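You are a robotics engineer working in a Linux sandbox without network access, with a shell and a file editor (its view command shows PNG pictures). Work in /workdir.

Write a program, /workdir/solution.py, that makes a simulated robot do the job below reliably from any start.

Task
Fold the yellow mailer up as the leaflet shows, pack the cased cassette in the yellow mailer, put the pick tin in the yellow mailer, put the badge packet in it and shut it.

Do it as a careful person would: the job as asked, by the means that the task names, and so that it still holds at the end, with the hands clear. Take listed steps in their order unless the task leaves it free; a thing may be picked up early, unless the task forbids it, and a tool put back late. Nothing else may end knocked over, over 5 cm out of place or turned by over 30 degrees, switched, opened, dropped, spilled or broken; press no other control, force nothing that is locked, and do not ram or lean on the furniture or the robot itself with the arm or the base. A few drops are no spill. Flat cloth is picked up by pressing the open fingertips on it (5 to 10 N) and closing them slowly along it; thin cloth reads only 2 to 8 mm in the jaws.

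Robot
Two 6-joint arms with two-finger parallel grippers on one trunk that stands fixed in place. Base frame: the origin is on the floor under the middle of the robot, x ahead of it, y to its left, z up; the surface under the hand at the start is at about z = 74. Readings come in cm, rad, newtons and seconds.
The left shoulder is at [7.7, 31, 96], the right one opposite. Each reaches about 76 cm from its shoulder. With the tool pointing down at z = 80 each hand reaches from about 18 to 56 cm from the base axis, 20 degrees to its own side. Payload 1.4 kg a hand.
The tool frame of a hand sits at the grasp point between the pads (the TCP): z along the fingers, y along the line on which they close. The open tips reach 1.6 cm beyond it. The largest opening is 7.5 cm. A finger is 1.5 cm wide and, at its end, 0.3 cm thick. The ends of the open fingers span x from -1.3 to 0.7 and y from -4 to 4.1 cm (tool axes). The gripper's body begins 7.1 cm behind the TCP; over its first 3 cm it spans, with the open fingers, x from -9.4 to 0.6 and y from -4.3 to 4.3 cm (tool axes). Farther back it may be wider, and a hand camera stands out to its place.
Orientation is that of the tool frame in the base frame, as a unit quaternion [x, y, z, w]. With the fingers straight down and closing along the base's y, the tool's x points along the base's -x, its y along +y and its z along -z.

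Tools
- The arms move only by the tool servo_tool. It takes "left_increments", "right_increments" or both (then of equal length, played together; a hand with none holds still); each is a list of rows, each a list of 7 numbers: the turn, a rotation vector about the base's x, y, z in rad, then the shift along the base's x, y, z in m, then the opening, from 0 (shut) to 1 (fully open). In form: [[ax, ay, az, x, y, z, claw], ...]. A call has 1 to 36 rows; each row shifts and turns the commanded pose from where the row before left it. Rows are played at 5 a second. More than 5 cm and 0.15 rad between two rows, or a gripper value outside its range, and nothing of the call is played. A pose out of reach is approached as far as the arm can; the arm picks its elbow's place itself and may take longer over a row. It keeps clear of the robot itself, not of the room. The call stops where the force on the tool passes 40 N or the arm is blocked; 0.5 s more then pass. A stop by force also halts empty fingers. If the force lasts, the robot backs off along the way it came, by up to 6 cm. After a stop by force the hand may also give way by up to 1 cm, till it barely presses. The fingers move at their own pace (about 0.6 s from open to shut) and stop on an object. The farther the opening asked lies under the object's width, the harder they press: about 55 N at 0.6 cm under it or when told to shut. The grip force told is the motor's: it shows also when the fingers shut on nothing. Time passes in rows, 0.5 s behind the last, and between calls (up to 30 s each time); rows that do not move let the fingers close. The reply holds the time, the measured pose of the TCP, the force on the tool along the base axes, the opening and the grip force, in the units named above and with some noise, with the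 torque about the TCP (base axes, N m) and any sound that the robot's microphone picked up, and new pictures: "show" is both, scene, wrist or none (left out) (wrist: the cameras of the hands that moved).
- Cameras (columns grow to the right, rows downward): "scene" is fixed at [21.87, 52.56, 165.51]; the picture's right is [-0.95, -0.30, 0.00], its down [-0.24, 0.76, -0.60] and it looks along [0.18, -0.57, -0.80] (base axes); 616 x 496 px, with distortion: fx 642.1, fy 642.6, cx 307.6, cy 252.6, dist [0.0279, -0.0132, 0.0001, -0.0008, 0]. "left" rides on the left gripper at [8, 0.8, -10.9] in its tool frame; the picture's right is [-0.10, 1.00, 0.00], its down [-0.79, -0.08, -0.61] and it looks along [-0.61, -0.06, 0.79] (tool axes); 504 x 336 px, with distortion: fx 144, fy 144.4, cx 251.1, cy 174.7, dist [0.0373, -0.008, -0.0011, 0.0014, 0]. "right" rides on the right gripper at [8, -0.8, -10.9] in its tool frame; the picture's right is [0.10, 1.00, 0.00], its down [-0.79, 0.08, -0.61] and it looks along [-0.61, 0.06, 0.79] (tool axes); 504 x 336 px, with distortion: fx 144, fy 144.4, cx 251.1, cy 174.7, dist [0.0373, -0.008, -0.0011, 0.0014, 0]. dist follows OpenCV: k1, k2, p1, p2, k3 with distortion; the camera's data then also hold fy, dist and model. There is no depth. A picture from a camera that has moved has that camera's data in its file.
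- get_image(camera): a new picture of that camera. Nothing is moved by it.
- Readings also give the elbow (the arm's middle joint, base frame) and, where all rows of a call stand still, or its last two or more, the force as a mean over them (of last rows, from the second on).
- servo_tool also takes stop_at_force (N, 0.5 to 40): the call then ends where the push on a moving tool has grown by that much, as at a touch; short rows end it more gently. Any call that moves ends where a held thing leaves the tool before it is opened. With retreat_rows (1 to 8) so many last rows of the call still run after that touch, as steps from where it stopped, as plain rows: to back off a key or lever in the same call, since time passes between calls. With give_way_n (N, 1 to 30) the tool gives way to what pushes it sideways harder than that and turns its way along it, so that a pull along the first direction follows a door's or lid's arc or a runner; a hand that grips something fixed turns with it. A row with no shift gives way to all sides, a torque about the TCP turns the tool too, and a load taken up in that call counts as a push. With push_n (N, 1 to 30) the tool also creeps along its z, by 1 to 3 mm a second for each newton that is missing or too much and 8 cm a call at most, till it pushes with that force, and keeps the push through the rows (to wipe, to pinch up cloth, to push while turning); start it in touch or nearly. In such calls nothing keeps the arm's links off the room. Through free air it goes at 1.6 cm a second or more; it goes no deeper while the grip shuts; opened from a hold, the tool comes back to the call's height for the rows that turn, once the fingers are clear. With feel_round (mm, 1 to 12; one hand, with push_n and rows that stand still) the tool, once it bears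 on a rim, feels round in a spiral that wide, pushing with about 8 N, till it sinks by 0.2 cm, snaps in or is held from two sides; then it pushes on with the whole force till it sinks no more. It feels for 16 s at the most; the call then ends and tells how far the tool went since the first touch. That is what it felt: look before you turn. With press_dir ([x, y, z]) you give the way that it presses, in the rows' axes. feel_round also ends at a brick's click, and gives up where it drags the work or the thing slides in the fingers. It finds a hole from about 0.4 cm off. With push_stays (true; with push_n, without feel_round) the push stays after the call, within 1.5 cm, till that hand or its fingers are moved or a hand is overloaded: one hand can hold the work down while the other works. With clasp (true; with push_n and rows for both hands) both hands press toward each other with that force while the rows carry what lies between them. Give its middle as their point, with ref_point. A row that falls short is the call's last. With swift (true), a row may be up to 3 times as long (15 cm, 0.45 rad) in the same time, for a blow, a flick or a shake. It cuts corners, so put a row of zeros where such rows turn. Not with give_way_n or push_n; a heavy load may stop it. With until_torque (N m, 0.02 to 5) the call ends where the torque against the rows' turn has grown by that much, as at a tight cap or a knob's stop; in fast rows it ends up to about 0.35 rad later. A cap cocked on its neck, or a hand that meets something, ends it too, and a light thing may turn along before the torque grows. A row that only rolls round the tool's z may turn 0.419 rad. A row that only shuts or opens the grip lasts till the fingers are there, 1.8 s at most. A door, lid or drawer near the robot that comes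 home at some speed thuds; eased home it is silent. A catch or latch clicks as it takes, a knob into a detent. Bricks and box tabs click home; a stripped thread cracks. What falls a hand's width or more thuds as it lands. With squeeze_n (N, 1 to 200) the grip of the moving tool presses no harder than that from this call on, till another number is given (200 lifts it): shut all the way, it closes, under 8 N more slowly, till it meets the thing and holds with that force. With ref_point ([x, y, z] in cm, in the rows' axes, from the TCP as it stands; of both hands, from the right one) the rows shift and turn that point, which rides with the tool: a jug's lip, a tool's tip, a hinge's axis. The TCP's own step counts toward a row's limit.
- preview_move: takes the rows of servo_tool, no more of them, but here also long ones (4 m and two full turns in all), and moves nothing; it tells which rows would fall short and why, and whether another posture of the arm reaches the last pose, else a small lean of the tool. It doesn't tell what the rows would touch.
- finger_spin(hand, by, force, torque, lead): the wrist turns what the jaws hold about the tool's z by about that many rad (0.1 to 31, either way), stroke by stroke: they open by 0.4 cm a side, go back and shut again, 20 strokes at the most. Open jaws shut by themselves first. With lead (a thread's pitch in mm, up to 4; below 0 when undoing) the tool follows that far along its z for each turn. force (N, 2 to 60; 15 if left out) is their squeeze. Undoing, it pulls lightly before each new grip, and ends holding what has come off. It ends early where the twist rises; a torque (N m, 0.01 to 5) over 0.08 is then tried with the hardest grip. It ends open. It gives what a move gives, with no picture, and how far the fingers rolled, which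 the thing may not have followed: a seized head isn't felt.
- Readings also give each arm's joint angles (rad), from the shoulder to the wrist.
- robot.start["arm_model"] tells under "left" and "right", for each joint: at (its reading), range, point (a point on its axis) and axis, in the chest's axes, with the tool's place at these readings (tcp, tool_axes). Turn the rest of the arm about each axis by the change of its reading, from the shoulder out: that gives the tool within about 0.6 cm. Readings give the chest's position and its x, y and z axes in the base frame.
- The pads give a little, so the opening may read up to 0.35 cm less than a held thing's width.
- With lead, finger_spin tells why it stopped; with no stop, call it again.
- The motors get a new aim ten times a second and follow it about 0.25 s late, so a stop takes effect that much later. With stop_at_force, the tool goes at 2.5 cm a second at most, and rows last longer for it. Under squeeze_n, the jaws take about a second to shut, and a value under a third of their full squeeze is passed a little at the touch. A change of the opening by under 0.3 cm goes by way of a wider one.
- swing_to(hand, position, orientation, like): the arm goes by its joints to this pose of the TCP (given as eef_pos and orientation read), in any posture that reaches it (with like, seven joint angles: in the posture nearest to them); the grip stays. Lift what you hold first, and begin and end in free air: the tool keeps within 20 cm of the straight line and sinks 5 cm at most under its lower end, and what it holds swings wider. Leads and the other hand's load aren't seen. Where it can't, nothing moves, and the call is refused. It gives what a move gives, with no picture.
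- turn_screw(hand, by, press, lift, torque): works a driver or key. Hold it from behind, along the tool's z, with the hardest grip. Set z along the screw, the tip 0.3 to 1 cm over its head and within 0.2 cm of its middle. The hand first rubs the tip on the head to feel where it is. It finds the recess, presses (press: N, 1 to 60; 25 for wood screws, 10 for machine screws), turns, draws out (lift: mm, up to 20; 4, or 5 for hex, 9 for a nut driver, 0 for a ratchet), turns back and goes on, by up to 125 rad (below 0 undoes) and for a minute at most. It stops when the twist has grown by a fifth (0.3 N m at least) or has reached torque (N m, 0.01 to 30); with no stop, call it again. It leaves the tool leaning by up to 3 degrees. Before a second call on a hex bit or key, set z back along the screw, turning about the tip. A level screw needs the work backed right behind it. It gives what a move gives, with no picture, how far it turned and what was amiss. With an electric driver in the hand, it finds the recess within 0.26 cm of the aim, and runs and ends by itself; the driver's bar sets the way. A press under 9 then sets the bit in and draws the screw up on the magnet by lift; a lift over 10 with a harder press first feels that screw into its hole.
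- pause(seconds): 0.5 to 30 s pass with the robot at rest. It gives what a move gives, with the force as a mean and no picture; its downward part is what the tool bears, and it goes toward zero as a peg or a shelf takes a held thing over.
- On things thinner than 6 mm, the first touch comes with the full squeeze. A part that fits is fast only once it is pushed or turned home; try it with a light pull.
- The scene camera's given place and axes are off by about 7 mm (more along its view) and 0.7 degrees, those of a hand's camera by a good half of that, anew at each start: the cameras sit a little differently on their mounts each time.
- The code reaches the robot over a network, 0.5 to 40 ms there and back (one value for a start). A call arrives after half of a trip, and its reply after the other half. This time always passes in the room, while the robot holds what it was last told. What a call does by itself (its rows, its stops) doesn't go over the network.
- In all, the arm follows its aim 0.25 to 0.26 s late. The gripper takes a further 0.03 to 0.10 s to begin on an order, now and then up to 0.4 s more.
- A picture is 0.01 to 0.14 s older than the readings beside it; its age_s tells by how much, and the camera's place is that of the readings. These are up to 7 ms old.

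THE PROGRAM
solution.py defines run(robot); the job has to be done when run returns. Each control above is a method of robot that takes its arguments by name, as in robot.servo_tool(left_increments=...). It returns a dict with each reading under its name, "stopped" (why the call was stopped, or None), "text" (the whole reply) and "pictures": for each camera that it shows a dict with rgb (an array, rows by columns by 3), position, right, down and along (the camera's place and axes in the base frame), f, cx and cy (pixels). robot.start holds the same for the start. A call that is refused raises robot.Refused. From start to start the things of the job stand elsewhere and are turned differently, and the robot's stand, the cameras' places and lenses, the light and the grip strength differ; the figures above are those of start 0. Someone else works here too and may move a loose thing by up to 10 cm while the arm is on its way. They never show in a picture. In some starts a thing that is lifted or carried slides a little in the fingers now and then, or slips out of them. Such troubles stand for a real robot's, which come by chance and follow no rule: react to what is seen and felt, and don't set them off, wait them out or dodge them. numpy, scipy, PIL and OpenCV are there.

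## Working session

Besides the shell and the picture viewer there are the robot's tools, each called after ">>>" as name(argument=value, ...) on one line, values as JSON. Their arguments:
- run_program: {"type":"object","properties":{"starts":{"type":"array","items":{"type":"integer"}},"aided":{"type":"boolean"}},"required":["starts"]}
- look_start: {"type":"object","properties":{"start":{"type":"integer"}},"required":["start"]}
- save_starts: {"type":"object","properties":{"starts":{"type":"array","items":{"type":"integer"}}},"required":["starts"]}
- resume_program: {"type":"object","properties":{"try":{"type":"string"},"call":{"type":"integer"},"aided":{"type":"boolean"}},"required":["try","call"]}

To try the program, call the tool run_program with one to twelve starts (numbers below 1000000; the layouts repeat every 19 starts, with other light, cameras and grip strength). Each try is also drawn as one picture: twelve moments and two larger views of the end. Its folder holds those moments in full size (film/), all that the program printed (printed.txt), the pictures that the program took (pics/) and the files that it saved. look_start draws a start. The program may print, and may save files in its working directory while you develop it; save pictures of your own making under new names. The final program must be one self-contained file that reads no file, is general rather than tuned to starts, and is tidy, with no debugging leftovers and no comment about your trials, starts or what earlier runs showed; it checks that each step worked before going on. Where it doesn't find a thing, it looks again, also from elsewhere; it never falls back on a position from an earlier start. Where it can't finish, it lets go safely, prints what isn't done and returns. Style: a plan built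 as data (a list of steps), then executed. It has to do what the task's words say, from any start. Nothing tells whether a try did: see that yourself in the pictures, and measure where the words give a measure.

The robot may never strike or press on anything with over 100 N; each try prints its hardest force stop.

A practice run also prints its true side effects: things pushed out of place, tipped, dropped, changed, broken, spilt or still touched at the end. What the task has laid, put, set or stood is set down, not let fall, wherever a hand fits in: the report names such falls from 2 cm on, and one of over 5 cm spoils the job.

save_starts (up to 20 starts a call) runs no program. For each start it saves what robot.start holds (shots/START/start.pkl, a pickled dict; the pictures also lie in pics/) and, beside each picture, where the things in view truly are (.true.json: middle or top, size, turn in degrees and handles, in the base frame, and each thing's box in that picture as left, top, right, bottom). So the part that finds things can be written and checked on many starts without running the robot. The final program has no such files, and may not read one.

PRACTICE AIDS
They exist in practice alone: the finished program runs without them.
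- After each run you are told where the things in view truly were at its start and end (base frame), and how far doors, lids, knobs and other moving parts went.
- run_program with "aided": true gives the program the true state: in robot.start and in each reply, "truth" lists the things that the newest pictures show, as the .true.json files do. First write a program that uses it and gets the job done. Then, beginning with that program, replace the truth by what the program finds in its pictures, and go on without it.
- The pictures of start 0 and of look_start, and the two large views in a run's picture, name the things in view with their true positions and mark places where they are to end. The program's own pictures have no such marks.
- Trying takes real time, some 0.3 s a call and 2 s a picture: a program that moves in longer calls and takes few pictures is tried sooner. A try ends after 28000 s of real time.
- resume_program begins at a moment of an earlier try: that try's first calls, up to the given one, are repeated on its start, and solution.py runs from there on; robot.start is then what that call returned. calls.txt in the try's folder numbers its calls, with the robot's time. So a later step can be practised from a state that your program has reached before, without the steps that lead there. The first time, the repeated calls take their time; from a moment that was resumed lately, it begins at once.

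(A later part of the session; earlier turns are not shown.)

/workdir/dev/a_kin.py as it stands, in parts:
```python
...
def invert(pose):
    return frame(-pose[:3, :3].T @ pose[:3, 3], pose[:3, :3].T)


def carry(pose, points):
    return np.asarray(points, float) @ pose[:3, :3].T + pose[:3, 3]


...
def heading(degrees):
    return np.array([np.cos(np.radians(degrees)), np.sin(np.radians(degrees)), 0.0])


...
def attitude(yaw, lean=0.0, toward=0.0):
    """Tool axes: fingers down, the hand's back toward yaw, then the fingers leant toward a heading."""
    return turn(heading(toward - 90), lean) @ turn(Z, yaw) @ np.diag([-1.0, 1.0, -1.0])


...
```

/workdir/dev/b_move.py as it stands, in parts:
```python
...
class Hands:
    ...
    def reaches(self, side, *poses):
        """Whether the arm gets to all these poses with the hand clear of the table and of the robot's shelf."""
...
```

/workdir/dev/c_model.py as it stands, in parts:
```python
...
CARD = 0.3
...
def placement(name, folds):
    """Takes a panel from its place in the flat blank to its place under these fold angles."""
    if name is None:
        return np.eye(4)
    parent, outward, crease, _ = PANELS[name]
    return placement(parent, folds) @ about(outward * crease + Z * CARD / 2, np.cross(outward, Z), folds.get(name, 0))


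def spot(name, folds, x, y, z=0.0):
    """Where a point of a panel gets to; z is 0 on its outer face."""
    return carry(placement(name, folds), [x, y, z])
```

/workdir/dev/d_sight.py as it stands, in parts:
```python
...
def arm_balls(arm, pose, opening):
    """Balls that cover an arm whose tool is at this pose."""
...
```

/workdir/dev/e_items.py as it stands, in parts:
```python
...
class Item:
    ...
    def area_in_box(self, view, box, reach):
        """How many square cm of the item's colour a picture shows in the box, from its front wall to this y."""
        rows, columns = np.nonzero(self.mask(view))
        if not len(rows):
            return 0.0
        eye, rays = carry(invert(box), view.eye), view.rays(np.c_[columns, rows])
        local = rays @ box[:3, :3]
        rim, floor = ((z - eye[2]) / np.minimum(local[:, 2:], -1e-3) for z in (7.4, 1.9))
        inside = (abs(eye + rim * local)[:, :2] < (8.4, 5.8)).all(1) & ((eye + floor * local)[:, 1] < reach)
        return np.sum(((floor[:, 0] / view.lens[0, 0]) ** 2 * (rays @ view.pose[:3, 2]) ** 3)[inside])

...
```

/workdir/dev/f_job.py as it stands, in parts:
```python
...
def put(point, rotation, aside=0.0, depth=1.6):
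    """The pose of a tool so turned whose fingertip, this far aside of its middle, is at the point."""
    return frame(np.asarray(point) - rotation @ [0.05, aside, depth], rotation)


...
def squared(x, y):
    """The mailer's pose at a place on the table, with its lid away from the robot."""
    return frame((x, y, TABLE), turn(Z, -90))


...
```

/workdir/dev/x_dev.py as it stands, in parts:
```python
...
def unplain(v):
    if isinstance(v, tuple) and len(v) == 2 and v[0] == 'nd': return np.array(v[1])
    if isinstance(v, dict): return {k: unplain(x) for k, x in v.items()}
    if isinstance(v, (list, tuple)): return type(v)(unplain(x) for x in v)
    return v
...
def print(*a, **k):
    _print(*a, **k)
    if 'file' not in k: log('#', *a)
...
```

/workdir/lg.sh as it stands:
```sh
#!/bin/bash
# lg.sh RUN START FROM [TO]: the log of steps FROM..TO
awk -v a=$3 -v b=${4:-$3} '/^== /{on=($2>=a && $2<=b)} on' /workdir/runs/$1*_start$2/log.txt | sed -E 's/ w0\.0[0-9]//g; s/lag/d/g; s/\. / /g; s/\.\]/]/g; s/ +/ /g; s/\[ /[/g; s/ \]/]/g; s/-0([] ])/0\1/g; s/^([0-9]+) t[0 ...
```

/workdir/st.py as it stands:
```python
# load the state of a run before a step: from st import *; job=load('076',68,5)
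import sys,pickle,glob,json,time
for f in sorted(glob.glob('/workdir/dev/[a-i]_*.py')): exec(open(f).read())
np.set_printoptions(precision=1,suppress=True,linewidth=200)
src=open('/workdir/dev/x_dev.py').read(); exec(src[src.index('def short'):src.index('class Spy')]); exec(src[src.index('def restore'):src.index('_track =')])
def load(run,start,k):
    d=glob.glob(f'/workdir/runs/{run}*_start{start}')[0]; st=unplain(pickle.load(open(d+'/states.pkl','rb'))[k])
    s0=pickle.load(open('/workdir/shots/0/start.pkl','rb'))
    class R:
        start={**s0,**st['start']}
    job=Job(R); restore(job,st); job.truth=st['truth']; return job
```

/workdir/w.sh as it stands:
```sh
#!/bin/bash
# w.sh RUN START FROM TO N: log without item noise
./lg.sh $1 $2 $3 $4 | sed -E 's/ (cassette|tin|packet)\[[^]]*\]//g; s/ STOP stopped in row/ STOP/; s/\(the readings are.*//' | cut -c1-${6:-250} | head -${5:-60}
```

```bash
cd /workdir && for s in 76 77 78 80 84 87 90 92; do echo -n "$s stops before 12: "; ./lg.sh 077 $s 0 11 | grep -c STOP; ./w.sh 077 $s 12 12 14 200 | grep -E '1595|1600>1005|1602|1604' | cut -c1-150; done; cat > t42.py <<'E'
exec(open('st.py').read())
for s in (76,77,78,84,90,92):
    d=glob.glob(f'runs/077_start{s}')[0]; L=unplain(pickle.load(open(d+'/looks.pkl','rb')))
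    for l in L:
        if 'left front ear' in l['ranges'] and 'right front ear' in l['ranges']: print(s,l['reading']['right_force'],l['reading']['right_eef_pos'])
E
python3 t42.py
```

```text
76 stops before 12: 0
240 1595 L[-5.2 -7 4.5] d[-0.5 -1 -0.8] F[0 -4 3] w0.23 | fw=122 M[36.5 -0.1 74.3 -90 1]
245 1600>1005 R[4.4 3.3 -0.2] d[0.1 -0.2 -3.1] F[3 -5 15] w1.50
246 1602 L[-4.9 -0.1 3.3] d[0 2.1 -1.7] F[-3 2 9] w3.84 g3 | bw=36 rfe=-7 fw=139 lfe=-7
247 1604 L[-4.8 0.2 2.9] d[-0.1 2.2 -2.7] F[-7 2 16] w3.82 g3 | rfe=-20 fw=145 lfe=-20
77 stops before 12: 0
227 1595 L[-5.1 -6.7 4.5] d[-0.4 -0.9 -1.1] F[0 -5 3] w0.24 | fw=123 M[37.7 1.6 74.3 -91 1]
232 1600>1005 R[4.7 3.3 0.4] d[-0.1 -0.3 -3.6] F[-1 -1 13] w1.48
233 1602 L[-4.9 0 3.2] d[0.1 2.1 -1.4] F[-2 -1 9] w3.81 g2 | rfe=-8 lfe=-8 fw=139 bw=36
234 1604 L[-4.9 0.2 2.8] d[0 2.3 -2.4] F[-5 -7 15] w3.78 g2 | rfe=-18 lfe=-18 fw=143
78 stops before 12: 0
244 1595 L[-4.7 -5.4 4.4] d[-0.5 -1 -0.8] F[-1 -6 3] w0.24 | fw=121 M[38.4 -6.2 74.4 -90 1]
249 1600>1005 R[4.3 3.4 0.1] d[0.3 -0.3 -3.4] F[1 -2 16] w1.47
250 1602 L[-5.1 -0.5 3.1] d[0.2 2.5 -1.5] F[-1 3 7] w3.88 g3 | rfe=-6 fw=138 bw=30 lfe=-6
251 1604 L[-5.1 -0.3 2.8] d[0.2 2.8 -2.6] F[-6 -6 12] w3.89 g4 | rfe=-15 fw=142 lfe=-15
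80 stops before 12: 1
245 1595 L[-4.6 -7 4.7] d[-0.3 -1 -1.2] F[0 -6 5] w0.26 | fw=121 M[37.8 -7.1 74.3 -91 1]
250 1600>1005 R[4.5 3 -0.1] d[0.1 0 -3.2] F[2 -7 19] w1.49
251 1602 L[-5.1 -1.4 3.8] d[0.2 3.3 -2.1] F[0 1 2] w3.79 g2 | fw=125 bw=30 STOP 9 (right hand): the force on the tool passed its li
84 stops before 12: 2
314 1595 L[-4.6 -7.9 4.5] d[-0.5 -1 -1.1] F[1 4 3] w0.26 | fw=122 M[38 1.8 74.2 -90 1]
319 1600>1005 R[4.5 3.2 -0.1] d[0 -0.1 -3.3] F[3 -4 14] w1.53
320 1602 L[-5 -0.3 3.2] d[0.1 2.4 -1.3] F[-3 3 10] w3.86 g3 | fw=139 rfe=-6 lfe=-6 bw=30
321 1604 L[-5 -0.2 2.7] d[0 2.6 -2.3] F[-5 -4 15] w3.88 g3 | fw=143 rfe=-18 lfe=-18
87 stops before 12: 1
247 1595 L[-4.6 -7 4.6] d[-0.5 -1.1 -0.9] F[1 2 1] w0.25 | fw=121 bw=38 M[36.2 -4.8 74.3 -90 1]
252 1600>1005 R[4.5 3.2 0.3] d[0.1 -0.2 -3.6] F[4 -5 18] w1.47
253 1602 L[-4.9 -1.9 4] d[-0.1 3.8 -2.4] F[-1 -1 2] w3.57 | bw=30 STOP 9 (right hand): the force on the tool passed its li
90 stops before 12: 0
236 1595 L[-4.3 -5.6 4.5] d[-0.5 -1 -0.9] F[-1 -5 4] w0.27 | fw=122 M[38.1 -4.4 74.3 -89 1]
241 1600>1005 R[4.3 3.2 0.2] d[0.2 -0.2 -3.5] F[3 -5 18] w1.54
242 1602 L[-4.9 -0.4 3] d[0 2.4 -1.4] F[-2 -2 8] w3.82 g2 | rfe=-7 fw=139 bw=30 lfe=-7
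243 1604 L[-4.9 -0.1 2.7] d[-0.1 2.5 -2.6] F[-5 1 14] w3.83 g4 | rfe=-17 fw=143 lfe=-17
92 stops before 12: 0
231 1595 L[-4.7 -5.7 4.2] d[-0.5 -1.2 -0.9] F[0 -4 5] w0.26 | fw=120 lfe=0 bw=38 M[38.6 -6.6 74.3 -90 1]
236 1600>1005 R[4.4 3.3 -0.2] d[0.1 -0.2 -3.1] F[3 -5 15] w1.49
237 1602 L[-5 -0.3 3.1] d[0.1 2.4 -1.2] F[-2 -1 7] w3.90 g2 | rfe=-5 fw=138 lfe=-5 bw=31
238 1604 L[-4.8 -0.2 2.6] d[-0.1 2.6 -2.2] F[-4 -3 13] w3.92 g4 | rfe=-17 fw=143 lfe=-17
76 [-4.1, -2.5, 13.5] [39.34, -4.58, 75.95]
77 [-2.8, -2.0, 14.8] [41.32, -3.81, 75.78]
78 [-4.0, -2.0, 14.9] [41.43, -10.18, 75.87]
84 [-3.6, -2.7, 13.0] [40.85, -2.51, 75.96]
90 [-3.5, -3.1, 17.4] [41.04, -8.41, 75.81]
92 [-4.8, -2.6, 16.2] [41.52, -10.8, 75.84]
```

```bash
cd /workdir && cat > t42.py <<'E'
exec(open('st.py').read())
job=load('077',87,12)
def hand(angle, tilt, opening, along=5.5, inward=CARD / 2, slant=45, outer=False, sink=0.0):
    axes = np.c_[np.cross(Z, heading(90 - slant)), Z, heading(90 - slant)]
    rotation = placement("front wall", {"front wall": tilt})[:3, :3] @ axes
    point = spot("front wall", {"front wall": angle}, -5, -5.9 - along, inward) - sink * Z
    return put(point, rotation, -opening / 2 * outer), opening
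for M in (squared(36.9,-4.8),squared(38.5,-6.8),squared(36.5,0)):
  for R in ((4.6,3,10,0),(5.5,3,10,0),(4.6,3,10,35),(4.6,3,20,0),(4.6,3,0,0)):
    r=put((R[0],R[1],0.3),attitude(90,R[2],90+R[3])); out=[]
    for h in (hand(140, 120, 2.4, 6.2, 0, outer=True), hand(152, 108, 3.3, 6.4, 0, 40, True),hand(166, 96, 3.8, 6.4, 0, 38, True),hand(142, 96, 3.8, 6.4, 0, 38, True)):
        a=arm_balls(job.hands.arm['right'],M@r,1.5); b=arm_balls(job.hands.arm['left'],M@h[0],h[1])
        d=np.linalg.norm(a[:,None,:3]-b[:,:3],axis=2)-a[:,3:]-b[:,3]; i,j=np.unravel_index(d.argmin(),d.shape)
        out.append(f'{d.min():.1f} R{carry(invert(M@r),a[i,:3]).round()} L{carry(invert(M@h[0]),b[j,:3]).round()}')
    print(M[:2,3],R,job.hands.reaches('right',M@r),*out)
E
python3 t42.py | sed -E 's/\. / /g; s/\.\]/]/g; s/ +/ /g'
```

```text
[36.9 -4.8] (4.6, 3, 10, 0) True 2.1 R[-14 5 -16] L[-10 8 -17] -0.5 R[-14 5 -16] L[-10 8 -16] -1.5 R[-14 5 -16] L[-10 8 -16] -0.6 R[-14 5 -16] L[-11 8 -16]
[36.9 -4.8] (5.5, 3, 10, 0) True 3.0 R[-14 5 -16] L[-10 8 -17] 0.5 R[-14 5 -16] L[-10 8 -16] -0.5 R[-14 5 -16] L[-10 8 -16] 0.4 R[-14 5 -16] L[-11 8 -16]
[36.9 -4.8] (4.6, 3, 10, 35) True 3.7 R[-4 4 -8] L[-7 2 -6] 1.5 R[-14 5 -16] L[-10 8 -16] 0.8 R[-14 5 -16] L[-10 8 -16] 1.6 R[-14 5 -16] L[-11 8 -16]
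[36.9 -4.8] (4.6, 3, 20, 0) True 2.7 R[-8 4 -8] L[-7 2 -6] 1.1 R[-13 5 -16] L[-10 8 -16] -1.2 R[-13 5 -16] L[-10 8 -16] -1.4 R[-13 5 -16] L[-11 8 -16]
[36.9 -4.8] (4.6, 3, 0, 0) True 1.3 R[-14 5 -16] L[-10 8 -17] -0.3 R[-14 5 -16] L[-10 8 -16] 0.3 R[-14 5 -16] L[-10 8 -16] 1.0 R[-11 3 -19] L[-11 8 -16]
[38.5 -6.8] (4.6, 3, 10, 0) True 2.2 R[-14 4 -16] L[-11 8 -17] -0.3 R[-14 4 -16] L[-11 8 -16] -1.1 R[-14 4 -16] L[-11 8 -16] -0.1 R[-14 4 -16] L[-11 8 -16]
[38.5 -6.8] (5.5, 3, 10, 0) True 3.2 R[-14 4 -16] L[-11 8 -17] 0.8 R[-14 4 -16] L[-11 8 -16] -0.0 R[-14 4 -16] L[-11 8 -16] 0.9 R[-14 4 -16] L[-11 8 -16]
[38.5 -6.8] (4.6, 3, 10, 35) True 3.7 R[-4 4 -8] L[-6 2 -6] 1.8 R[-14 4 -16] L[-11 8 -16] 1.3 R[-14 4 -16] L[-11 8 -16] 2.1 R[-14 4 -16] L[-11 8 -16]
[38.5 -6.8] (4.6, 3, 20, 0) True 2.7 R[-8 4 -8] L[-6 2 -6] 1.2 R[-14 5 -16] L[-11 8 -16] -1.0 R[-14 5 -16] L[-11 8 -16] -1.1 R[-14 5 -16] L[-11 8 -16]
[38.5 -6.8] (4.6, 3, 0, 0) True 1.5 R[-14 4 -16] L[-11 8 -17] 0.1 R[-14 4 -16] L[-11 8 -16] 0.5 R[-11 3 -19] L[-11 8 -16] 1.3 R[-11 3 -19] L[-11 8 -16]
[36.5 0 ] (4.6, 3, 10, 0) True 2.4 R[-13 6 -16] L[ -9 5 -18] -0.1 R[-13 6 -16] L[ -9 9 -16] -1.7 R[-13 6 -16] L[ -9 9 -16] -1.2 R[-13 6 -16] L[-10 9 -16]
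[36.5 0 ] (5.5, 3, 10, 0) True 3.3 R[-13 6 -16] L[-8 4 -8] 0.8 R[-13 6 -16] L[ -9 9 -16] -0.7 R[-13 6 -16] L[ -9 9 -16] -0.2 R[-13 6 -16] L[-10 9 -16]
[36.5 0 ] (4.6, 3, 10, 35) True 3.7 R[-4 4 -8] L[-6 2 -6] 1.8 R[-13 6 -16] L[ -9 9 -16] 0.5 R[-13 6 -16] L[ -9 9 -16] 0.9 R[-13 6 -16] L[-10 9 -16]
[36.5 0 ] (4.6, 3, 20, 0) True 2.0 R[-13 6 -16] L[-8 -0 -8] 1.1 R[-13 6 -16] L[ -9 5 -18] -0.7 R[-13 6 -16] L[ -9 9 -16] -1.2 R[-13 6 -16] L[-10 9 -16]
[36.5 0 ] (4.6, 3, 0, 0) True 1.7 R[-13 6 -16] L[ -9 9 -16] -0.5 R[-13 6 -16] L[ -9 9 -16] -0.5 R[-13 6 -16] L[ -9 9 -16] 0.7 R[-10 4 -19] L[-10 9 -16]
```

```bash
cd /workdir && for s in 76 77 78 80 84 87 90 92; do echo -n "$s: "; ./lg.sh 077 $s 0 23 | grep -E '>1005' | sed -E 's/^[0-9]+ ([0-9]+)>1005 ([LR])\[[^ ]+ [^ ]+ ([^]]+)\] d\[[^ ]+ [^ ]+ ([^]]+)\] F\[[^ ]+ [^ ]+ ([^]]+)\].*(STOP)?.*/\1\2 z\3 d\4 F\5;/' | tr '\n' ' '; echo; done; grep -h 'STOP' runs/07[67]_start*/log.txt | grep -E 'force|blocked' | sed -E 's/^[0-9]+ t[0-9]+ //; s/ [LR]\[.*STOP stopped in/ /' | cut -c1-110 | sed -E 's/row [0-9]+//' | sort | uniq -c
```

```text
76: 1450R z0.1 d-3.6 F15; 1450L z0.2 d-3.7 F14; 1476L z0.2 d-2.3 F28; 1476L z-0.1 d-2 F20; 1476L z0.1 d-2.2 F34; 1600R z-0.2 d-3.1 F15; 1628L z0.3 d-2 F9; 1628R z-0.3 d-1.4 F7; 1476L z0.4 d-2.5 F29; 
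77: 1450R z0.7 d-4.2 F15; 1450L z-0.1 d-3.4 F15; 1476L z0.1 d-2.2 F22; 1476L z0.4 d-2.5 F31; 1476L z0.2 d-2.3 F32; 1476L z0.1 d-2.2 F34; 1600R z0.4 d-3.6 F13; 1628L z0 d-1.8 F8; 1628R z0.5 d-2.2 F11; 1476L z0.1 d-2.2 F27; 
78: 1450R z0.4 d-3.9 F16; 1450L z0.5 d-4 F14; 1476L z0.4 d-2.5 F21; 1476L z0.4 d-2.5 F21; 1476L z0.5 d-2.6 F29; 1600R z0.1 d-3.4 F16; 1628L z0.3 d-2 F10; 1628R z-0.1 d-1.6 F8; 1476L z0.5 d-2.6 F22; 
80: 1450R z0.1 d-3.6 F17; 1450L z-0.1 d-3.5 F11; 1476L z0.1 d-2.2 F18; 1476L z0.2 d-2.3 F23; 1476L z0.2 d-2.3 F27; 1600R z-0.1 d-3.2 F19; 1600R z-0.2 d-3.1 F17; 1628L z0 d-1.7 F8; 1628R z0 d-1.7 F11; 1476L z0.1 d-2.2 F21; 
84: 1450R z0.3 d-3.9 F13; 1450R z0.2 d-3.7 F12; 1450L z0.3 d-3.8 F16; 1476L z0.3 d-2.4 F29; 1476L z0.6 d-2.7 F33; 1476L z0.9 d-2.9 F5; 1476L z0.9 d-2.9 F6; 1600R z-0.1 d-3.3 F14; 1628L z0.3 d-2 F12; 1628R z-0.1 d-1.7 F10; 1476L z0.2 d-2.3 F33; 
87: 1450R z0.7 d-4.1 F17; 1450L z0.1 d-3.6 F12; 1476L z0.3 d-2.4 F24; 1476L z-0.1 d-1.9 F18; 1476L z0.3 d-2.4 F29; 1600R z0.3 d-3.6 F18; 1600R z0.1 d-3.4 F19; 1600R z0 d-3.3 F19; 1628L z0.1 d-1.8 F8; 1628R z0.2 d-1.9 F13; 1476L z0.2 d-2.3 F24; 
90: 1450R z0.4 d-3.8 F15; 1450L z0.6 d-4.1 F14; 1476L z0.3 d-2.4 F19; 1476L z0.1 d-2.2 F18; 1476L z0.3 d-2.4 F26; 1600R z0.2 d-3.5 F18; 1628L z0 d-1.7 F8; 1628R z0.4 d-2.1 F12; 1476L z0.1 d-2.2 F21; 
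92: 1450R z0.2 d-3.7 F15; 1450L z0 d-3.5 F12; 1476L z-0.1 d-2 F19; 1476L z-0.1 d-2 F19; 1476L z0 d-2.1 F24; 1600R z-0.2 d-3.1 F15; 1628L z-0.3 d-1.4 F9; 1628R z0.1 d-1.7 F11; 1476L z0 d-2 F19; 
      1 curl_side_wa:1655>lift_side_wa:1626   (right hand): the force on the tool passed its li
      2 enter_wings:1914   (left hand): the arm was blocked (arm near the ot
      1 fold_back_ea:1396   (left hand): the force on the tool passed its lim
      2 hold_flap:1476>hold_down:1005   (left hand): the force on the tool passed its lim
      1 move_aside:1378>pick_up:1316   (left hand): the force on the tool passed its lim
      6 pack:1409>pick_up:1315   (left hand): the force on the tool passed its lim
      1 stand_front_:1540   (right hand): the force on the tool passed its li
      2 stand_front_:1602   (right hand): the force on the tool passed its li
      1 stand_front_:1605>wait:271 | lfe=-4 rfe=-4 fw=123 STOP stopped (right hand): the force on the tool passed its 
```

```bash
cd /workdir && ./w.sh 077 77 8 11 90 190 | grep -vE '>2024|>2133|>944|>1486|>1488|>1004'
```

```text
== 8 crease the back wall call 120 t 168
 LOOK10 pics..54 ok 0.86/480 0.4s M[35.8 1.8 74 -89.7] err[0 0.1 0.3] 
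126 1519>1489 R[9.1 11.3 3] d[-0.1 -0.2 -0.1] F[1 0 1] w0.21
127 1528 R[9.1 6.6 6.2] d[-0.1 0 -0.2] F[0 0 2] w0.21 | bw=53
128 1530 R[9.2 9.1 5.1] d[-0.2 0 0] F[2 -3 1] w0.21 | bw=29
129 1532 R[9 14.2 5.1] d[-0.2 0.2 -0.1] F[3 -5 0] w0.21 | bw=26 M[40.5 1.7 74.2 -90 0]
131 1476>1005 L[-16.3 -1.8 0.1] d[-0.2 -0.2 -2.2] F[-2 -9 22] w7.49
132 1536>1502 R[9.1 9.3 5.2] d[-0.1 0 -0.2] F[0 -2 0] w3.00 | bw=21
133 1536>1503 R[9.1 7.3 10.9] d[-0.1 -0.1 0.4] F[4 -4 -2] w3.00
 LOOK11 pics..57 ok 0.80/454 0.9s M[40.6 2 73.9 -89.8] err[0.1 0.3 0.2] bw=21(21)
== 9 crease the front wall call 136 t 188
 LOOK12 pics..60 ok 0.81/448 0.7s M[40.6 1.9 73.9 -89.9] err[0.1 0.2 0.1] 
142 1553>1489 R[9 9.7 4.9] d[0.1 -0.1 -0.4] F[2 -2 0] w0.19
144 1555 L[-6.8 -7.3 1.9] d[-0.2 -0.3 -0.4] F[1 0 3]
145 1556 L[-6.8 -7.5 0.3] d[-0.2 -0.1 -2.1] F[-4 -4 17]
146 1559 R[10.5 -5 15.5] d[-1.4 -0.2 0.7] F[3 2 0] w0.19 | fw=53 rbe=83 lbe=80 bw=29 lid=-6 M[36.3 0.5 79.3 -101 54]
147 1560 R[10.1 6.9 10.8] d[-1 -0.3 -0.3] F[0 4 0] w0.19 | fw=24 low=4 rbe=90 bw=14 lid=-1 M[40.3 0.7 76.7 -93 24]
148 1561 L[-12.2 -7.7 11.8] d[0.2 0 0.2] F[1 0 -3] | rbe=86 bw=19 M[39.8 1.5 76.8 -94 18]
149 1562 R[9.1 9.8 4.8] d[-0.1 -0.2 -0.3] F[-1 2 1] w0.19 M[40.1 1.7 75.1 -91 7]
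 LOOK13 pics..63 ok 0.78/573 1.0s M[40.2 1.8 74.2 -90.2] err[0.1 0.1 0.8] fw=24(23)
154 1476>1005 L[-16.4 -1.7 0.4] d[-0.1 -0.2 -2.5] F[-2 -10 31] w7.46 | bw=12 M[40 1.7 74.4 -91 1]
155 1565>1502 R[9.1 10.4 3.9] d[-0.1 -0.2 -0.2] F[0 0 0] w3.00 | low=-0
156 1565>1503 R[9.4 9.4 9.9] d[-0.3 -0.1 0.6] F[-3 5 -1] w3.00
== 10 bend the back wall further call 156 t 221
 LOOK14 pics..66 ok 0.78/438 0.7s M[40.2 2 73.9 -90.3] err[0.2 0.3 0.7] 
162 1519>1489 R[9.1 10.1 4.4] d[0 0 -0.2] F[2 -2 1] w0.19 | rbe=90
164 1528 R[9 2.7 6.7] d[0.1 -0.5 -0.7] F[0 0 2] w0.19 | bw=60 M[37.7 2.2 74.5 -92 4]
165 1530 R[9 5.1 5.5] d[0 -0.1 -0.1] F[2 -2 -2] w0.19 | bw=34 M[36.7 2 74.1 -91 0]
166 1532 R[9 5.4 5.3] d[0 -0.2 -0.1] F[4 -6 0] w0.19 | bw=31
168 1476>1005 L[-16.5 -2 0.2] d[-0.1 0 -2.3] F[-3 -11 32] w7.47
169 1536>1502 R[9.1 9.1 5.3] d[0 -0.2 -0.1] F[-1 0 0] w2.98 | bw=24
170 1536>1503 R[9.1 7 11.1] d[0 -0.1 0.4] F[0 0 0] w2.98
 LOOK15 pics..69 ok 0.78/493 1.0s M[36.8 2.2 73.9 -90.3] err[0.1 0.2 0.7] bw=25(24)
# Not yet done: bend the back wall further.
 LOOK16 pics..72 ok 0.67/498 0.8s M[36.4 2 73.7 -90.5] err[-0.3 0 0.5] 
179 1519>1489 R[8.9 9.1 5] d[0.1 0 -0.3] F[2 -2 0] w0.20
181 1528 R[9.1 3.9 5.6] d[-0.1 -0.1 -0.2] F[-1 1 2] w0.21 | bw=79
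182 1530 R[9.1 7.4 5.6] d[-0.1 0.1 -0.1] F[2 -3 1] w0.21 | bw=43
183 1532 R[9.1 7.7 5.8] d[-0.1 0.1 0] F[1 -2 1] w0.21
185 1476>1005 L[-16.6 -1.8 0.1] d[0.1 -0.2 -2.2] F[-5 -11 34] w7.46
186 1536>1502 R[9.2 7.7 5.6] d[-0.1 0 -0.2] F[1 -2 0] w3.00 | bw=33
187 1536>1503 R[9.3 6.4 11.9] d[-0.3 -0.1 0.2] F[-4 7 -1] w3.00
 LOOK17 pics..75 ok 0.74/482 0.9s M[36.8 2.1 73.8 -90.8] err[0 0.2 0.2] bw=34(33)
== 11 raise the back wall halfway call 190 t 260
 LOOK18 pics..78 ok 0.72/487 0.7s M[36.9 2.1 73.9 -90.9] err[0.1 0.2 0.1] 
196 1519>1489 R[9 8.5 5.3] d[0 -0.3 -0.1] F[0 1 0] w0.22
198 1528 R[9 3 5.4] d[0.1 -0.3 -0.3] F[0 1 1] w0.22 | bw=89
199 1530 R[9 6.5 5.9] d[0 0 -0.1] F[3 -4 -1] w0.22 | bw=49
200 1532 R[9.1 6.9 5.9] d[-0.1 -0.1 -0.2] F[5 -7 0] w0.22
201 1536>1502 R[9.2 7.2 5.7] d[-0.1 -0.1 -0.2] F[0 -2 0] w2.99 | bw=40
202 1536>1503 R[9.4 6.1 11.9] d[-0.3 -0.2 0.5] F[0 0 -1] w2.99
 LOOK19 pics..81 ok 0.74/639 1.0s M[36.6 2.1 74 -91.1] err[0 0.1 0.9] bw=40(40)
# Not yet done: raise the back wall halfway.
 LOOK20 pics..84 ok 0.64/692 0.8s M[36.3 1.9 73.9 -91.4] err[-0.3 -0.1 0.6] 
211 1519>1489 R[9.1 7.8 5.6] d[0 -0.2 -0.2] F[2 -3 0] w0.24
212 1528 R[8.8 2.9 5.5] d[0.3 -0.8 -1.4] F[0 -1 7] w0.24 | bw=92 M[37.2 2.3 75 -91 8]
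213 1530 R[9.1 6.3 5.6] d[-0.1 -0.1 0] F[3 -5 0] w0.24 | bw=51 M[36.4 2 74.2 -94 0]
214 1532 R[8.9 12 5.8] d[-0.2 0.3 0.1] F[6 -10 0] w0.24 M[41.4 1.5 74.2 -91 0]
215 1536>1502 R[9.3 6.2 5.5] d[-0.3 0.2 0] F[1 -3 0] w3.00 | bw=44
216 1536>1503 R[9.4 5.6 11.9] d[-0.3 0 0.6] F[-4 5 -1] w3.00
 LOOK21 pics..87 ok 0.77/651 0.9s M[41.5 1.7 74.1 -90.2] err[0.1 0.2 0.8] bw=44(44)
```

```bash
cd /workdir && grep -H 'out of reach' runs/07[4-7]_start*/log.txt | sed -E 's/^runs\/([0-9]+_start[0-9]+)\/log.txt:[0-9]+ t[0-9]+ /\1 /; s/ [LR]\[.* !(left|right) hand out of reach,/ \1/' | cut -c1-170 | awk '{k=$1" "$2; if(!(k in s)){s[k]=1; print}}' | head -40; grep -H -B3 -A1 'STOP.*force' runs/076_start*/log.txt | grep -E 'lift_side|fold_back|pick_up:1316|stand_front_:1540' | cut -c1-260
```

```text
074_start41 hold_back_wa:1471>take_back_ea:1322 right row 9 (row 9: the arm would meet the robot's body; short by 0.6 c
074_start41 roll_wall:1573>hold_back_wa:1472 right row 8 (row 8: the arm would meet the robot's body; short by 0.5 c
074_start41 take_back_ea:1325>leave_back_e:1331 right row 1 (row 1: the arm would meet the robot's body; short by 1.1 c
075_start50 pack:1266>set_down:1197 left row 1 (row 1: the arm can't take that pose from this posture; shor
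076_start73 roll_wall:1710>curl_side_wa:1661 left row 8 (row 8: the arm would meet the other arm; short by 0.7 cm an
077_start76 crease_front:1559 right row 16 (row 16: the arm would meet the robot's body; short by 0.4
077_start76 enter_wings:1914 left row 1 (row 1: the arm would meet the other arm; short by 0.4 cm an
077_start77 roll_wall:1779>seat_side_wa:1739 left row 1 (row 1: the arm would meet the other arm; short by 0.4 cm an
077_start77 roll_wall:1774>curl_side_wa:1725 left row 8 (row 8: the arm would meet the other arm; short by 0.7 cm an
077_start77 recover:2035>let_go:2026 right row 1 (row 1: the arm would meet the other arm; short by 1.3 cm a
077_start77 take_back_ea:1484>rise:944 right row 1 (row 1: the arm would meet the other arm; short by 3.8 cm a
077_start78 enter_wings:1914 left row 1 (row 1: the arm would meet the other arm; short by 0.6 cm an
077_start84 enter_wings:1914 left row 2 (row 2: the arm would meet the other arm; short by 0.4 cm an
077_start84 shut_lid:1959>fork:1948 right row 4 (row 4: the arm would meet the other arm; short by 0.4 cm a
077_start87 enter_wings:1914 right row 1 (row 1: the arm would meet the other arm; short by 0.3 cm a
077_start90 enter_wings:1914 right row 1 (row 1: the arm would meet the other arm; short by 0.5 cm a
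077_start92 enter_wings:1914 right row 1 (row 1: the arm would meet the other arm; short by 0.5 cm a STOP stopped in row 1 (left hand): the arm was blocked (arm near the 
runs/076_start61/log.txt:232 t303 stand_front_:1540 L[-5.2 -1.6 3.6] lag[0.3 3.5 -1.9] F[-1 -3 3] w3.82 | bw=30 STOP stopped in row 9 (right hand): the force on the tool passed its li
runs/076_start68/log.txt-332 t452 curl_side_wa:1655>lift_side_wa:1625 R[26.4 0.6 9.3] lag[0.1 -0. -0.2] F[0 0 1] w0.00 L[-9.6 2.5 4.4] lag[-0.1 0. -0.2] F[1 1 1] w0.89 g51 M[ 35.3  -3.7  75.4 -89.    8. ]
runs/076_start68/log.txt:333 t454 curl_side_wa:1655>lift_side_wa:1626 R[25.3 1.5 3.5] lag[-3.2 -1. -2.2] F[-2 -4 5] w0.00 cassette[ 35.7 -36.6  77.5   1.  114. ] STOP stopped in row 8 (right hand): the force on the tool passed its li
runs/076_start71/log.txt-109 t130 fold_back_ea:1391 L[-15.5 9.6 5.9] lag[0. -0. 0.] F[-2 7 -3] w3.85
runs/076_start71/log.txt-113 t132 fold_back_ea:1395 L[-15. 9.6 1.8] lag[0.2 -0.1 -0.5] F[-1 -4 2] w3.84
runs/076_start71/log.txt:114 t134 fold_back_ea:1396 L[-13.1 10.2 1.9] lag[1.5 -0.6 -0.5] F[0 -1 -1] w3.85 STOP stopped in row 7 (left hand): the force on the tool passed its lim
```

```bash
cd /workdir && ./w.sh 077 84 5 5 50 200 | grep -vE '>2024|>2133|>944|>1486|>1488|>1004'; grep -H 'STOP.*force' runs/077_start*/log.txt | grep -E 'lift_side|fold_back|pick_up:1316|stand_front_:1540' | cut -c1-260
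```

```text
== 5 fold the left back ear call 106 t 122
107 1449 R[8 2 12.1] d[0 0 0] F[3 -2 0] w3.97 L[-15.3 9.6 13.4] d[0 0 -0.1] F[0 6 0] w3.81
109 1450>1005 R[3.2 9.8 0.3] d[0.2 -0.2 -3.9] F[0 -1 13] w3.97
110 1451 L[-15.5 9.2 5.9] d[0 0.3 0] F[3 -7 3] w3.81
 LOOK10 pics..51 ok 0.77/281 0.4s M[36.2 1.8 73.9 -86.2] err[-0.9 -0.2 -0.2] lbe=-0(0)
114 1455 L[-14.9 9.5 2.1] d[0.1 0 -0.8] F[-2 -2 5] w3.80
115 1456 L[-13.3 10.2 2.2] d[1.8 -0.6 -0.7] F[-7 -3 2] w3.81
116 1459 L[-10.1 9.6 5.3] d[0 0 0.3] F[-1 6 -3] w3.81
117 1460 L[-15.3 9.5 5.8] d[-0.1 0.1 0.1] F[1 -2 1] w3.81
 LOOK11 pics..54 ok 0.76/278 0.5s M[36.2 1.8 74 -86.2] err[-0.9 -0.2 -0.2] lbe=-0(0)
121 1455 L[-14.9 9.7 2.1] d[0.1 -0.1 -0.7] F[-1 -3 4] w3.80
122 1456 L[-13.3 10.4 2.1] d[1.8 -0.8 -0.7] F[-10 3 3] w3.81
123 1459 L[-10.1 9.6 5.1] d[0 0 0.5] F[1 1 -2] w3.81
124 1460 L[-15.4 9.5 5.9] d[-0.1 0 0] F[0 0 0] w3.81
 LOOK12 pics..57 ok 0.76/282 0.5s M[36.2 1.8 74 -86.2] err[-1 -0.2 -0.2] lbe=0(0)
128 1455 L[-14.8 9.6 2] d[0.1 -0.1 -0.7] F[-2 -2 5] w3.80
129 1456 L[-13.3 10.3 2.1] d[1.7 -0.7 -0.6] F[-11 1 5] w3.81
130 1459 L[-12.4 10.4 4.1] d[2.3 -0.9 1.4] F[-9 1 1] w3.88 g2 | lbe=22
131 1460 L[-15.4 9.7 5.8] d[0 -0.1 0.1] F[3 -4 2] w3.81 | lbe=9
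 LOOK13 pics..60 ok 0.75/291 0.5s M[36.2 1.9 74 -86.6] err[-1 -0.1 -0.6] lbe=8(9)
135 1455 L[-14.8 9.6 2] d[0 0 -0.7] F[2 -7 6] w3.80
136 1456 L[-12.4 10.4 2.1] d[0.8 -0.8 -0.7] F[-4 4 0] w3.80
137 1459 L[-10.5 9.6 4.3] d[0.4 -0.1 1.3] F[-2 6 -4] w3.87 | lbe=40
138 1460 L[-15.4 9.7 5.7] d[-0.1 -0.1 0.2] F[2 -7 2] w3.83 | lbe=15
# Trouble (fold the left back ear): the finger does not get under the left back ear.
140 2035>2026 R[3.3 9.3 4] d[0.5 -0.1 0.3] F[-6 10 -2] w5.00
142 2035>2026 L[-18.7 9.8 7.5] d[-0.1 -0.1 0.1] F[3 -5 2] w4.82
143 2027>1038 R[20.4 -3.6 16.8] d[0.3 -0.1 0.2] F[-1 0 1] w4.04 L[-21.1 -1.2 16.7] d[-0.1 0 0.3] F[0 1 -1] w3.97
 LOOK14 pics..63 ok 0.89/394 0.8s M[36.3 1.5 74.1 -86.9] err[-1 -0.4 -0.9] lbe=14(15)
# Not yet done: fold the left back ear.
149 1449 R[8.3 1.7 11.9] d[-0.3 0.3 0.2] F[1 -1 1] w4.04 L[-15.4 9.7 13.4] d[0.1 -0.1 0] F[1 1 1] w3.79
151 1450>1005 R[3.4 9.6 0.2] d[0.1 0 -3.7] F[2 -3 12] w4.08
152 1451 L[-15.5 9.3 5.9] d[0 0.2 0] F[0 -2 3] w3.79
 LOOK15 pics..66 ok 0.76/298 0.4s M[36.3 1.7 74 -86.7] err[-1 -0.2 -0.7] lbe=14(15)
156 1455 L[-14.9 9.6 2] d[0.1 -0.1 -0.7] F[-2 -1 4] w3.78
157 1456 L[-12.3 10.3 2.1] d[0.8 -0.7 -0.6] F[-5 2 4] w3.76
158 1464 L[-4.1 9.7 2.5] d[0.3 -0.1 -1.2] F[-3 -3 5] w3.76 | lbe=172
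159 1465 L[-6.8 9.3 9.2] d[0.1 0.2 0.5] F[1 -2 -3] w3.78 | lbe=90
161 1467 R[13.7 5.8 11.4] d[0.1 -0.3 0.1] F[-3 8 0] w4.03 L[-14.1 9.3 13.9] d[-0.2 0.2 0.4] F[1 3 -1] w3.78
 LOOK16 pics..69 ok 0.93/427 0.7s M[36.4 1.5 74 -86.7] err[-0.9 -0.4 -0.7] fw=-6(0) lbe=90(90)
runs/077_start80/log.txt:61 t119 move_aside:1378>pick_up:1316 L[-38.4 -4.2 5.7] lag[3.5 1.4 -5. ] F[0 1 1] w0.00 STOP stopped in row 2 (left hand): the force on the tool passed its lim
```

```bash
cd /workdir && ./lg.sh 077 80 3 3 | cut -c1-200 | head -42; ./w.sh 077 84 23 23 30 260 | grep -B3 -A3 'out of reach' | head -12
```

```text
== 3 make room for folding call 23 t 22
24 1305>984 R[12.9 22.1 11.6] d[0.1 0 0] F[1 -2 0] w5.02
 FIT cased cassette pics..19 0.82 [51.5 -37.2 77.5 16.4] size[10.9 1.7 6.9] err[-0.9 0.6 0 0.4]
26 1378>1314 R[23.2 28 10.8] d[0 0 -0.2] F[-1 3 0] w5.02
27 1378>1315 R[23.2 28.1 5] d[-0.1 -0.1 -0.3] F[-1 0 2] w5.02
28 1378>1316 R[23.1 28.1 4.8] d[0.1 -0.1 -0.1] F[0 -2 1] w1.66 g23
29 1378>1317 R[23.1 27.8 7.9] d[0.1 0.2 0.8] F[0 0 -3] w1.66 g24 cassette[52 -37.5 80.5 16 90]
30 1341>1324 R[28.9 9.7 8.1] d[0.2 0.2 0.3] F[0 4 -1] w1.66 g24 cassette[33.2 -39.1 81.1 1 90]
31 1341>1327 R[28.9 9.6 8.1] d[0.2 0.2 0.3] F[0 1 -1] w1.66 g24
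32 1341>1327 R[29 9.8 6.4] d[0.2 0.1 0] F[0 0 0] w1.66 g24 cassette[33.4 -39.2 79.4 0 90]
33 1341>1327 R[29 9.8 4.4] d[0.1 0 0] F[0 1 3] w1.66 g24 cassette[33.4 -39.2 77.5 0 90]
34 1342>1336 R[29 9.8 4.4] d[0.1 0 0] F[0 0 2] w2.66
35 1342>1337 R[29 9.7 8.1] d[0.2 0.1 0.3] F[0 1 -2] w2.66
36 1380>1038 R[17.1 8.5 16.6] d[0 0 0.4] F[2 0 -2] w3.98
 SEARCH cased cassette pics..21 0.88 [32.5 -38.6 77.5 0.6] size[10.9 1.7 6.9] err[-0.9 0.6 0 0.6]
39 1305>984 L[-28.4 -9 7.6] d[0 -0.1 -0.1] F[-1 -1 0] w7.49
 FIT badge packet pics..22 0.87 [26.4 21 74.8 178] size[7 5 1.6] err[-1.6 0.5 0 1]
41 1378>1314 L[-28.1 -9.4 6.6] d[0.1 0 -0.1] F[1 -6 1] w7.49 packet[33.1 23.8 74.8 0 0]
42 1378>1315 L[-28.1 -9.2 0.7] d[0.1 -0.1 -0.2] F[0 -2 3] w7.49 packet[35.7 25.5 74.8 2 0]
43 1378>1316 L[-28 -9.3 0.5] d[0 -0.1 0] F[0 -1 0]
# Trouble (make room for folding): the left fingers read 0.0 cm.
44 2035>2024 R[17 8.6 16.7] d[0 0 0] F[0 1 0] w4.96
45 2035>2024 L[-28 -9.2 0.5] d[0 0 0] F[1 0 0] w3.00
46 2035>2026 L[-28.2 -8 4.1] d[-0.1 0.1 0.2] F[0 -1 -2] w3.00
47 2027>1038 R[17.1 8.5 16.7] d[0.1 0 0.3] F[1 0 -1] w3.97 L[-23.9 -0.8 17] d[0.1 0 0.1] F[0 2 1] w4.01
48 259>2133 R[17.1 8.5 16.8] d[0.1 0 0.2] F[-1 1 0] w3.97
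49 259>2133 L[-23.8 -0.9 17] d[0 0.1 0.1] F[0 -1 0] w4.01
 LOOK1 pics..25 ok 0.90/389 0.4s M[29.3 -8.4 74 -102.8] err[-1.2 0.5 0.2] 
# Not yet done: make room for folding.
53 1305>984 L[-28 -9.3 7.7] d[0 -0.1 -0.2] F[0 0 0] w7.47
 FIT badge packet pics..26 0.00 [26.4 21 74.8 178] size[7 5 1.6] err[-9.3 -4.5 0 -4]
 SEARCH badge packet pics..28 0.76 [34.3 26.1 74.8 0.6] size[7 5 1.6] err[-1.4 0.6 0 -1.4]
57 1305>984 L[-34.6 -2.9 7.3] d[-0.1 0 0.1] F[0 1 -1] w7.47
 FIT badge packet pics..29 0.90 [34.3 26 74.8 3.5] size[7 5 1.6] err[-1.4 0.5 0 1.5]
59 1378>1314 L[-34.6 -2.7 6.7] d[-0.1 -0.1 -0.3] F[0 -1 1] w7.47
60 1378>1315 L[-34.7 -2.8 4.8] d[0 0.1 -4.3] F[3 -3 31] w7.44
61 1378>1316 L[-38.4 -4.2 5.7] d[3.5 1.4 -5] F[0 1 1] STOP stopped in row 2 (left hand): the force on the tool passed its lim
62 259>2133 R[17.1 8.6 16.9] d[0 0 0] F[1 1 0] w3.97
63 259>2133 L[-38.3 -3.7 5.5] d[0.1 0 0] F[1 -3 1]
# Trouble (make room for folding): the arms stopped in row 2 (left hand): the force on the tool passed its limit at 40 N (the readings are from after the stop); the commanded pose is now the measured 
64 2035>2024 R[17.1 8.6 16.9] d[0 0 0] F[-1 1 0] w4.94
65 2035>2024 L[-38.3 -3.7 5.5] d[0 0 0] F[0 0 -1] w2.98
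624 1957>1948 R[-0.6 -2.4 17.1] d[-0.1 0 -0.2] F[-2 3 3] w7.24 | tuck=48
625 1959>1948 R[-0.6 -2.7 15.3] d[-0.1 0.1 -0.1] F[2 -3 1] w7.49 | tuck=62
626 1959>1948 R[-0.4 -2.4 14] d[-0.2 0.5 -0.5] F[-1 -1 3] w7.49 | lid=55 tuck=72
627 1959>1948 R[-0.4 -2 12.5] d[-0.2 1.5 -0.4] F[1 -3 2] w7.49 | tuck=84 !right hand out of reach, row 4 (row 4: the arm would meet the other arm; short by 0.4 cm a
# Trouble (shut the lid): the arms fell short with the right hand.
628 2035>2024 R[-0.4 -2 12.5] d[0 0 0] F[1 -4 1] w7.49
629 2035>2024 L[3 11.2 5.7] d[0.1 -0.3 -0.2] F[0 2 1] w6.49
```

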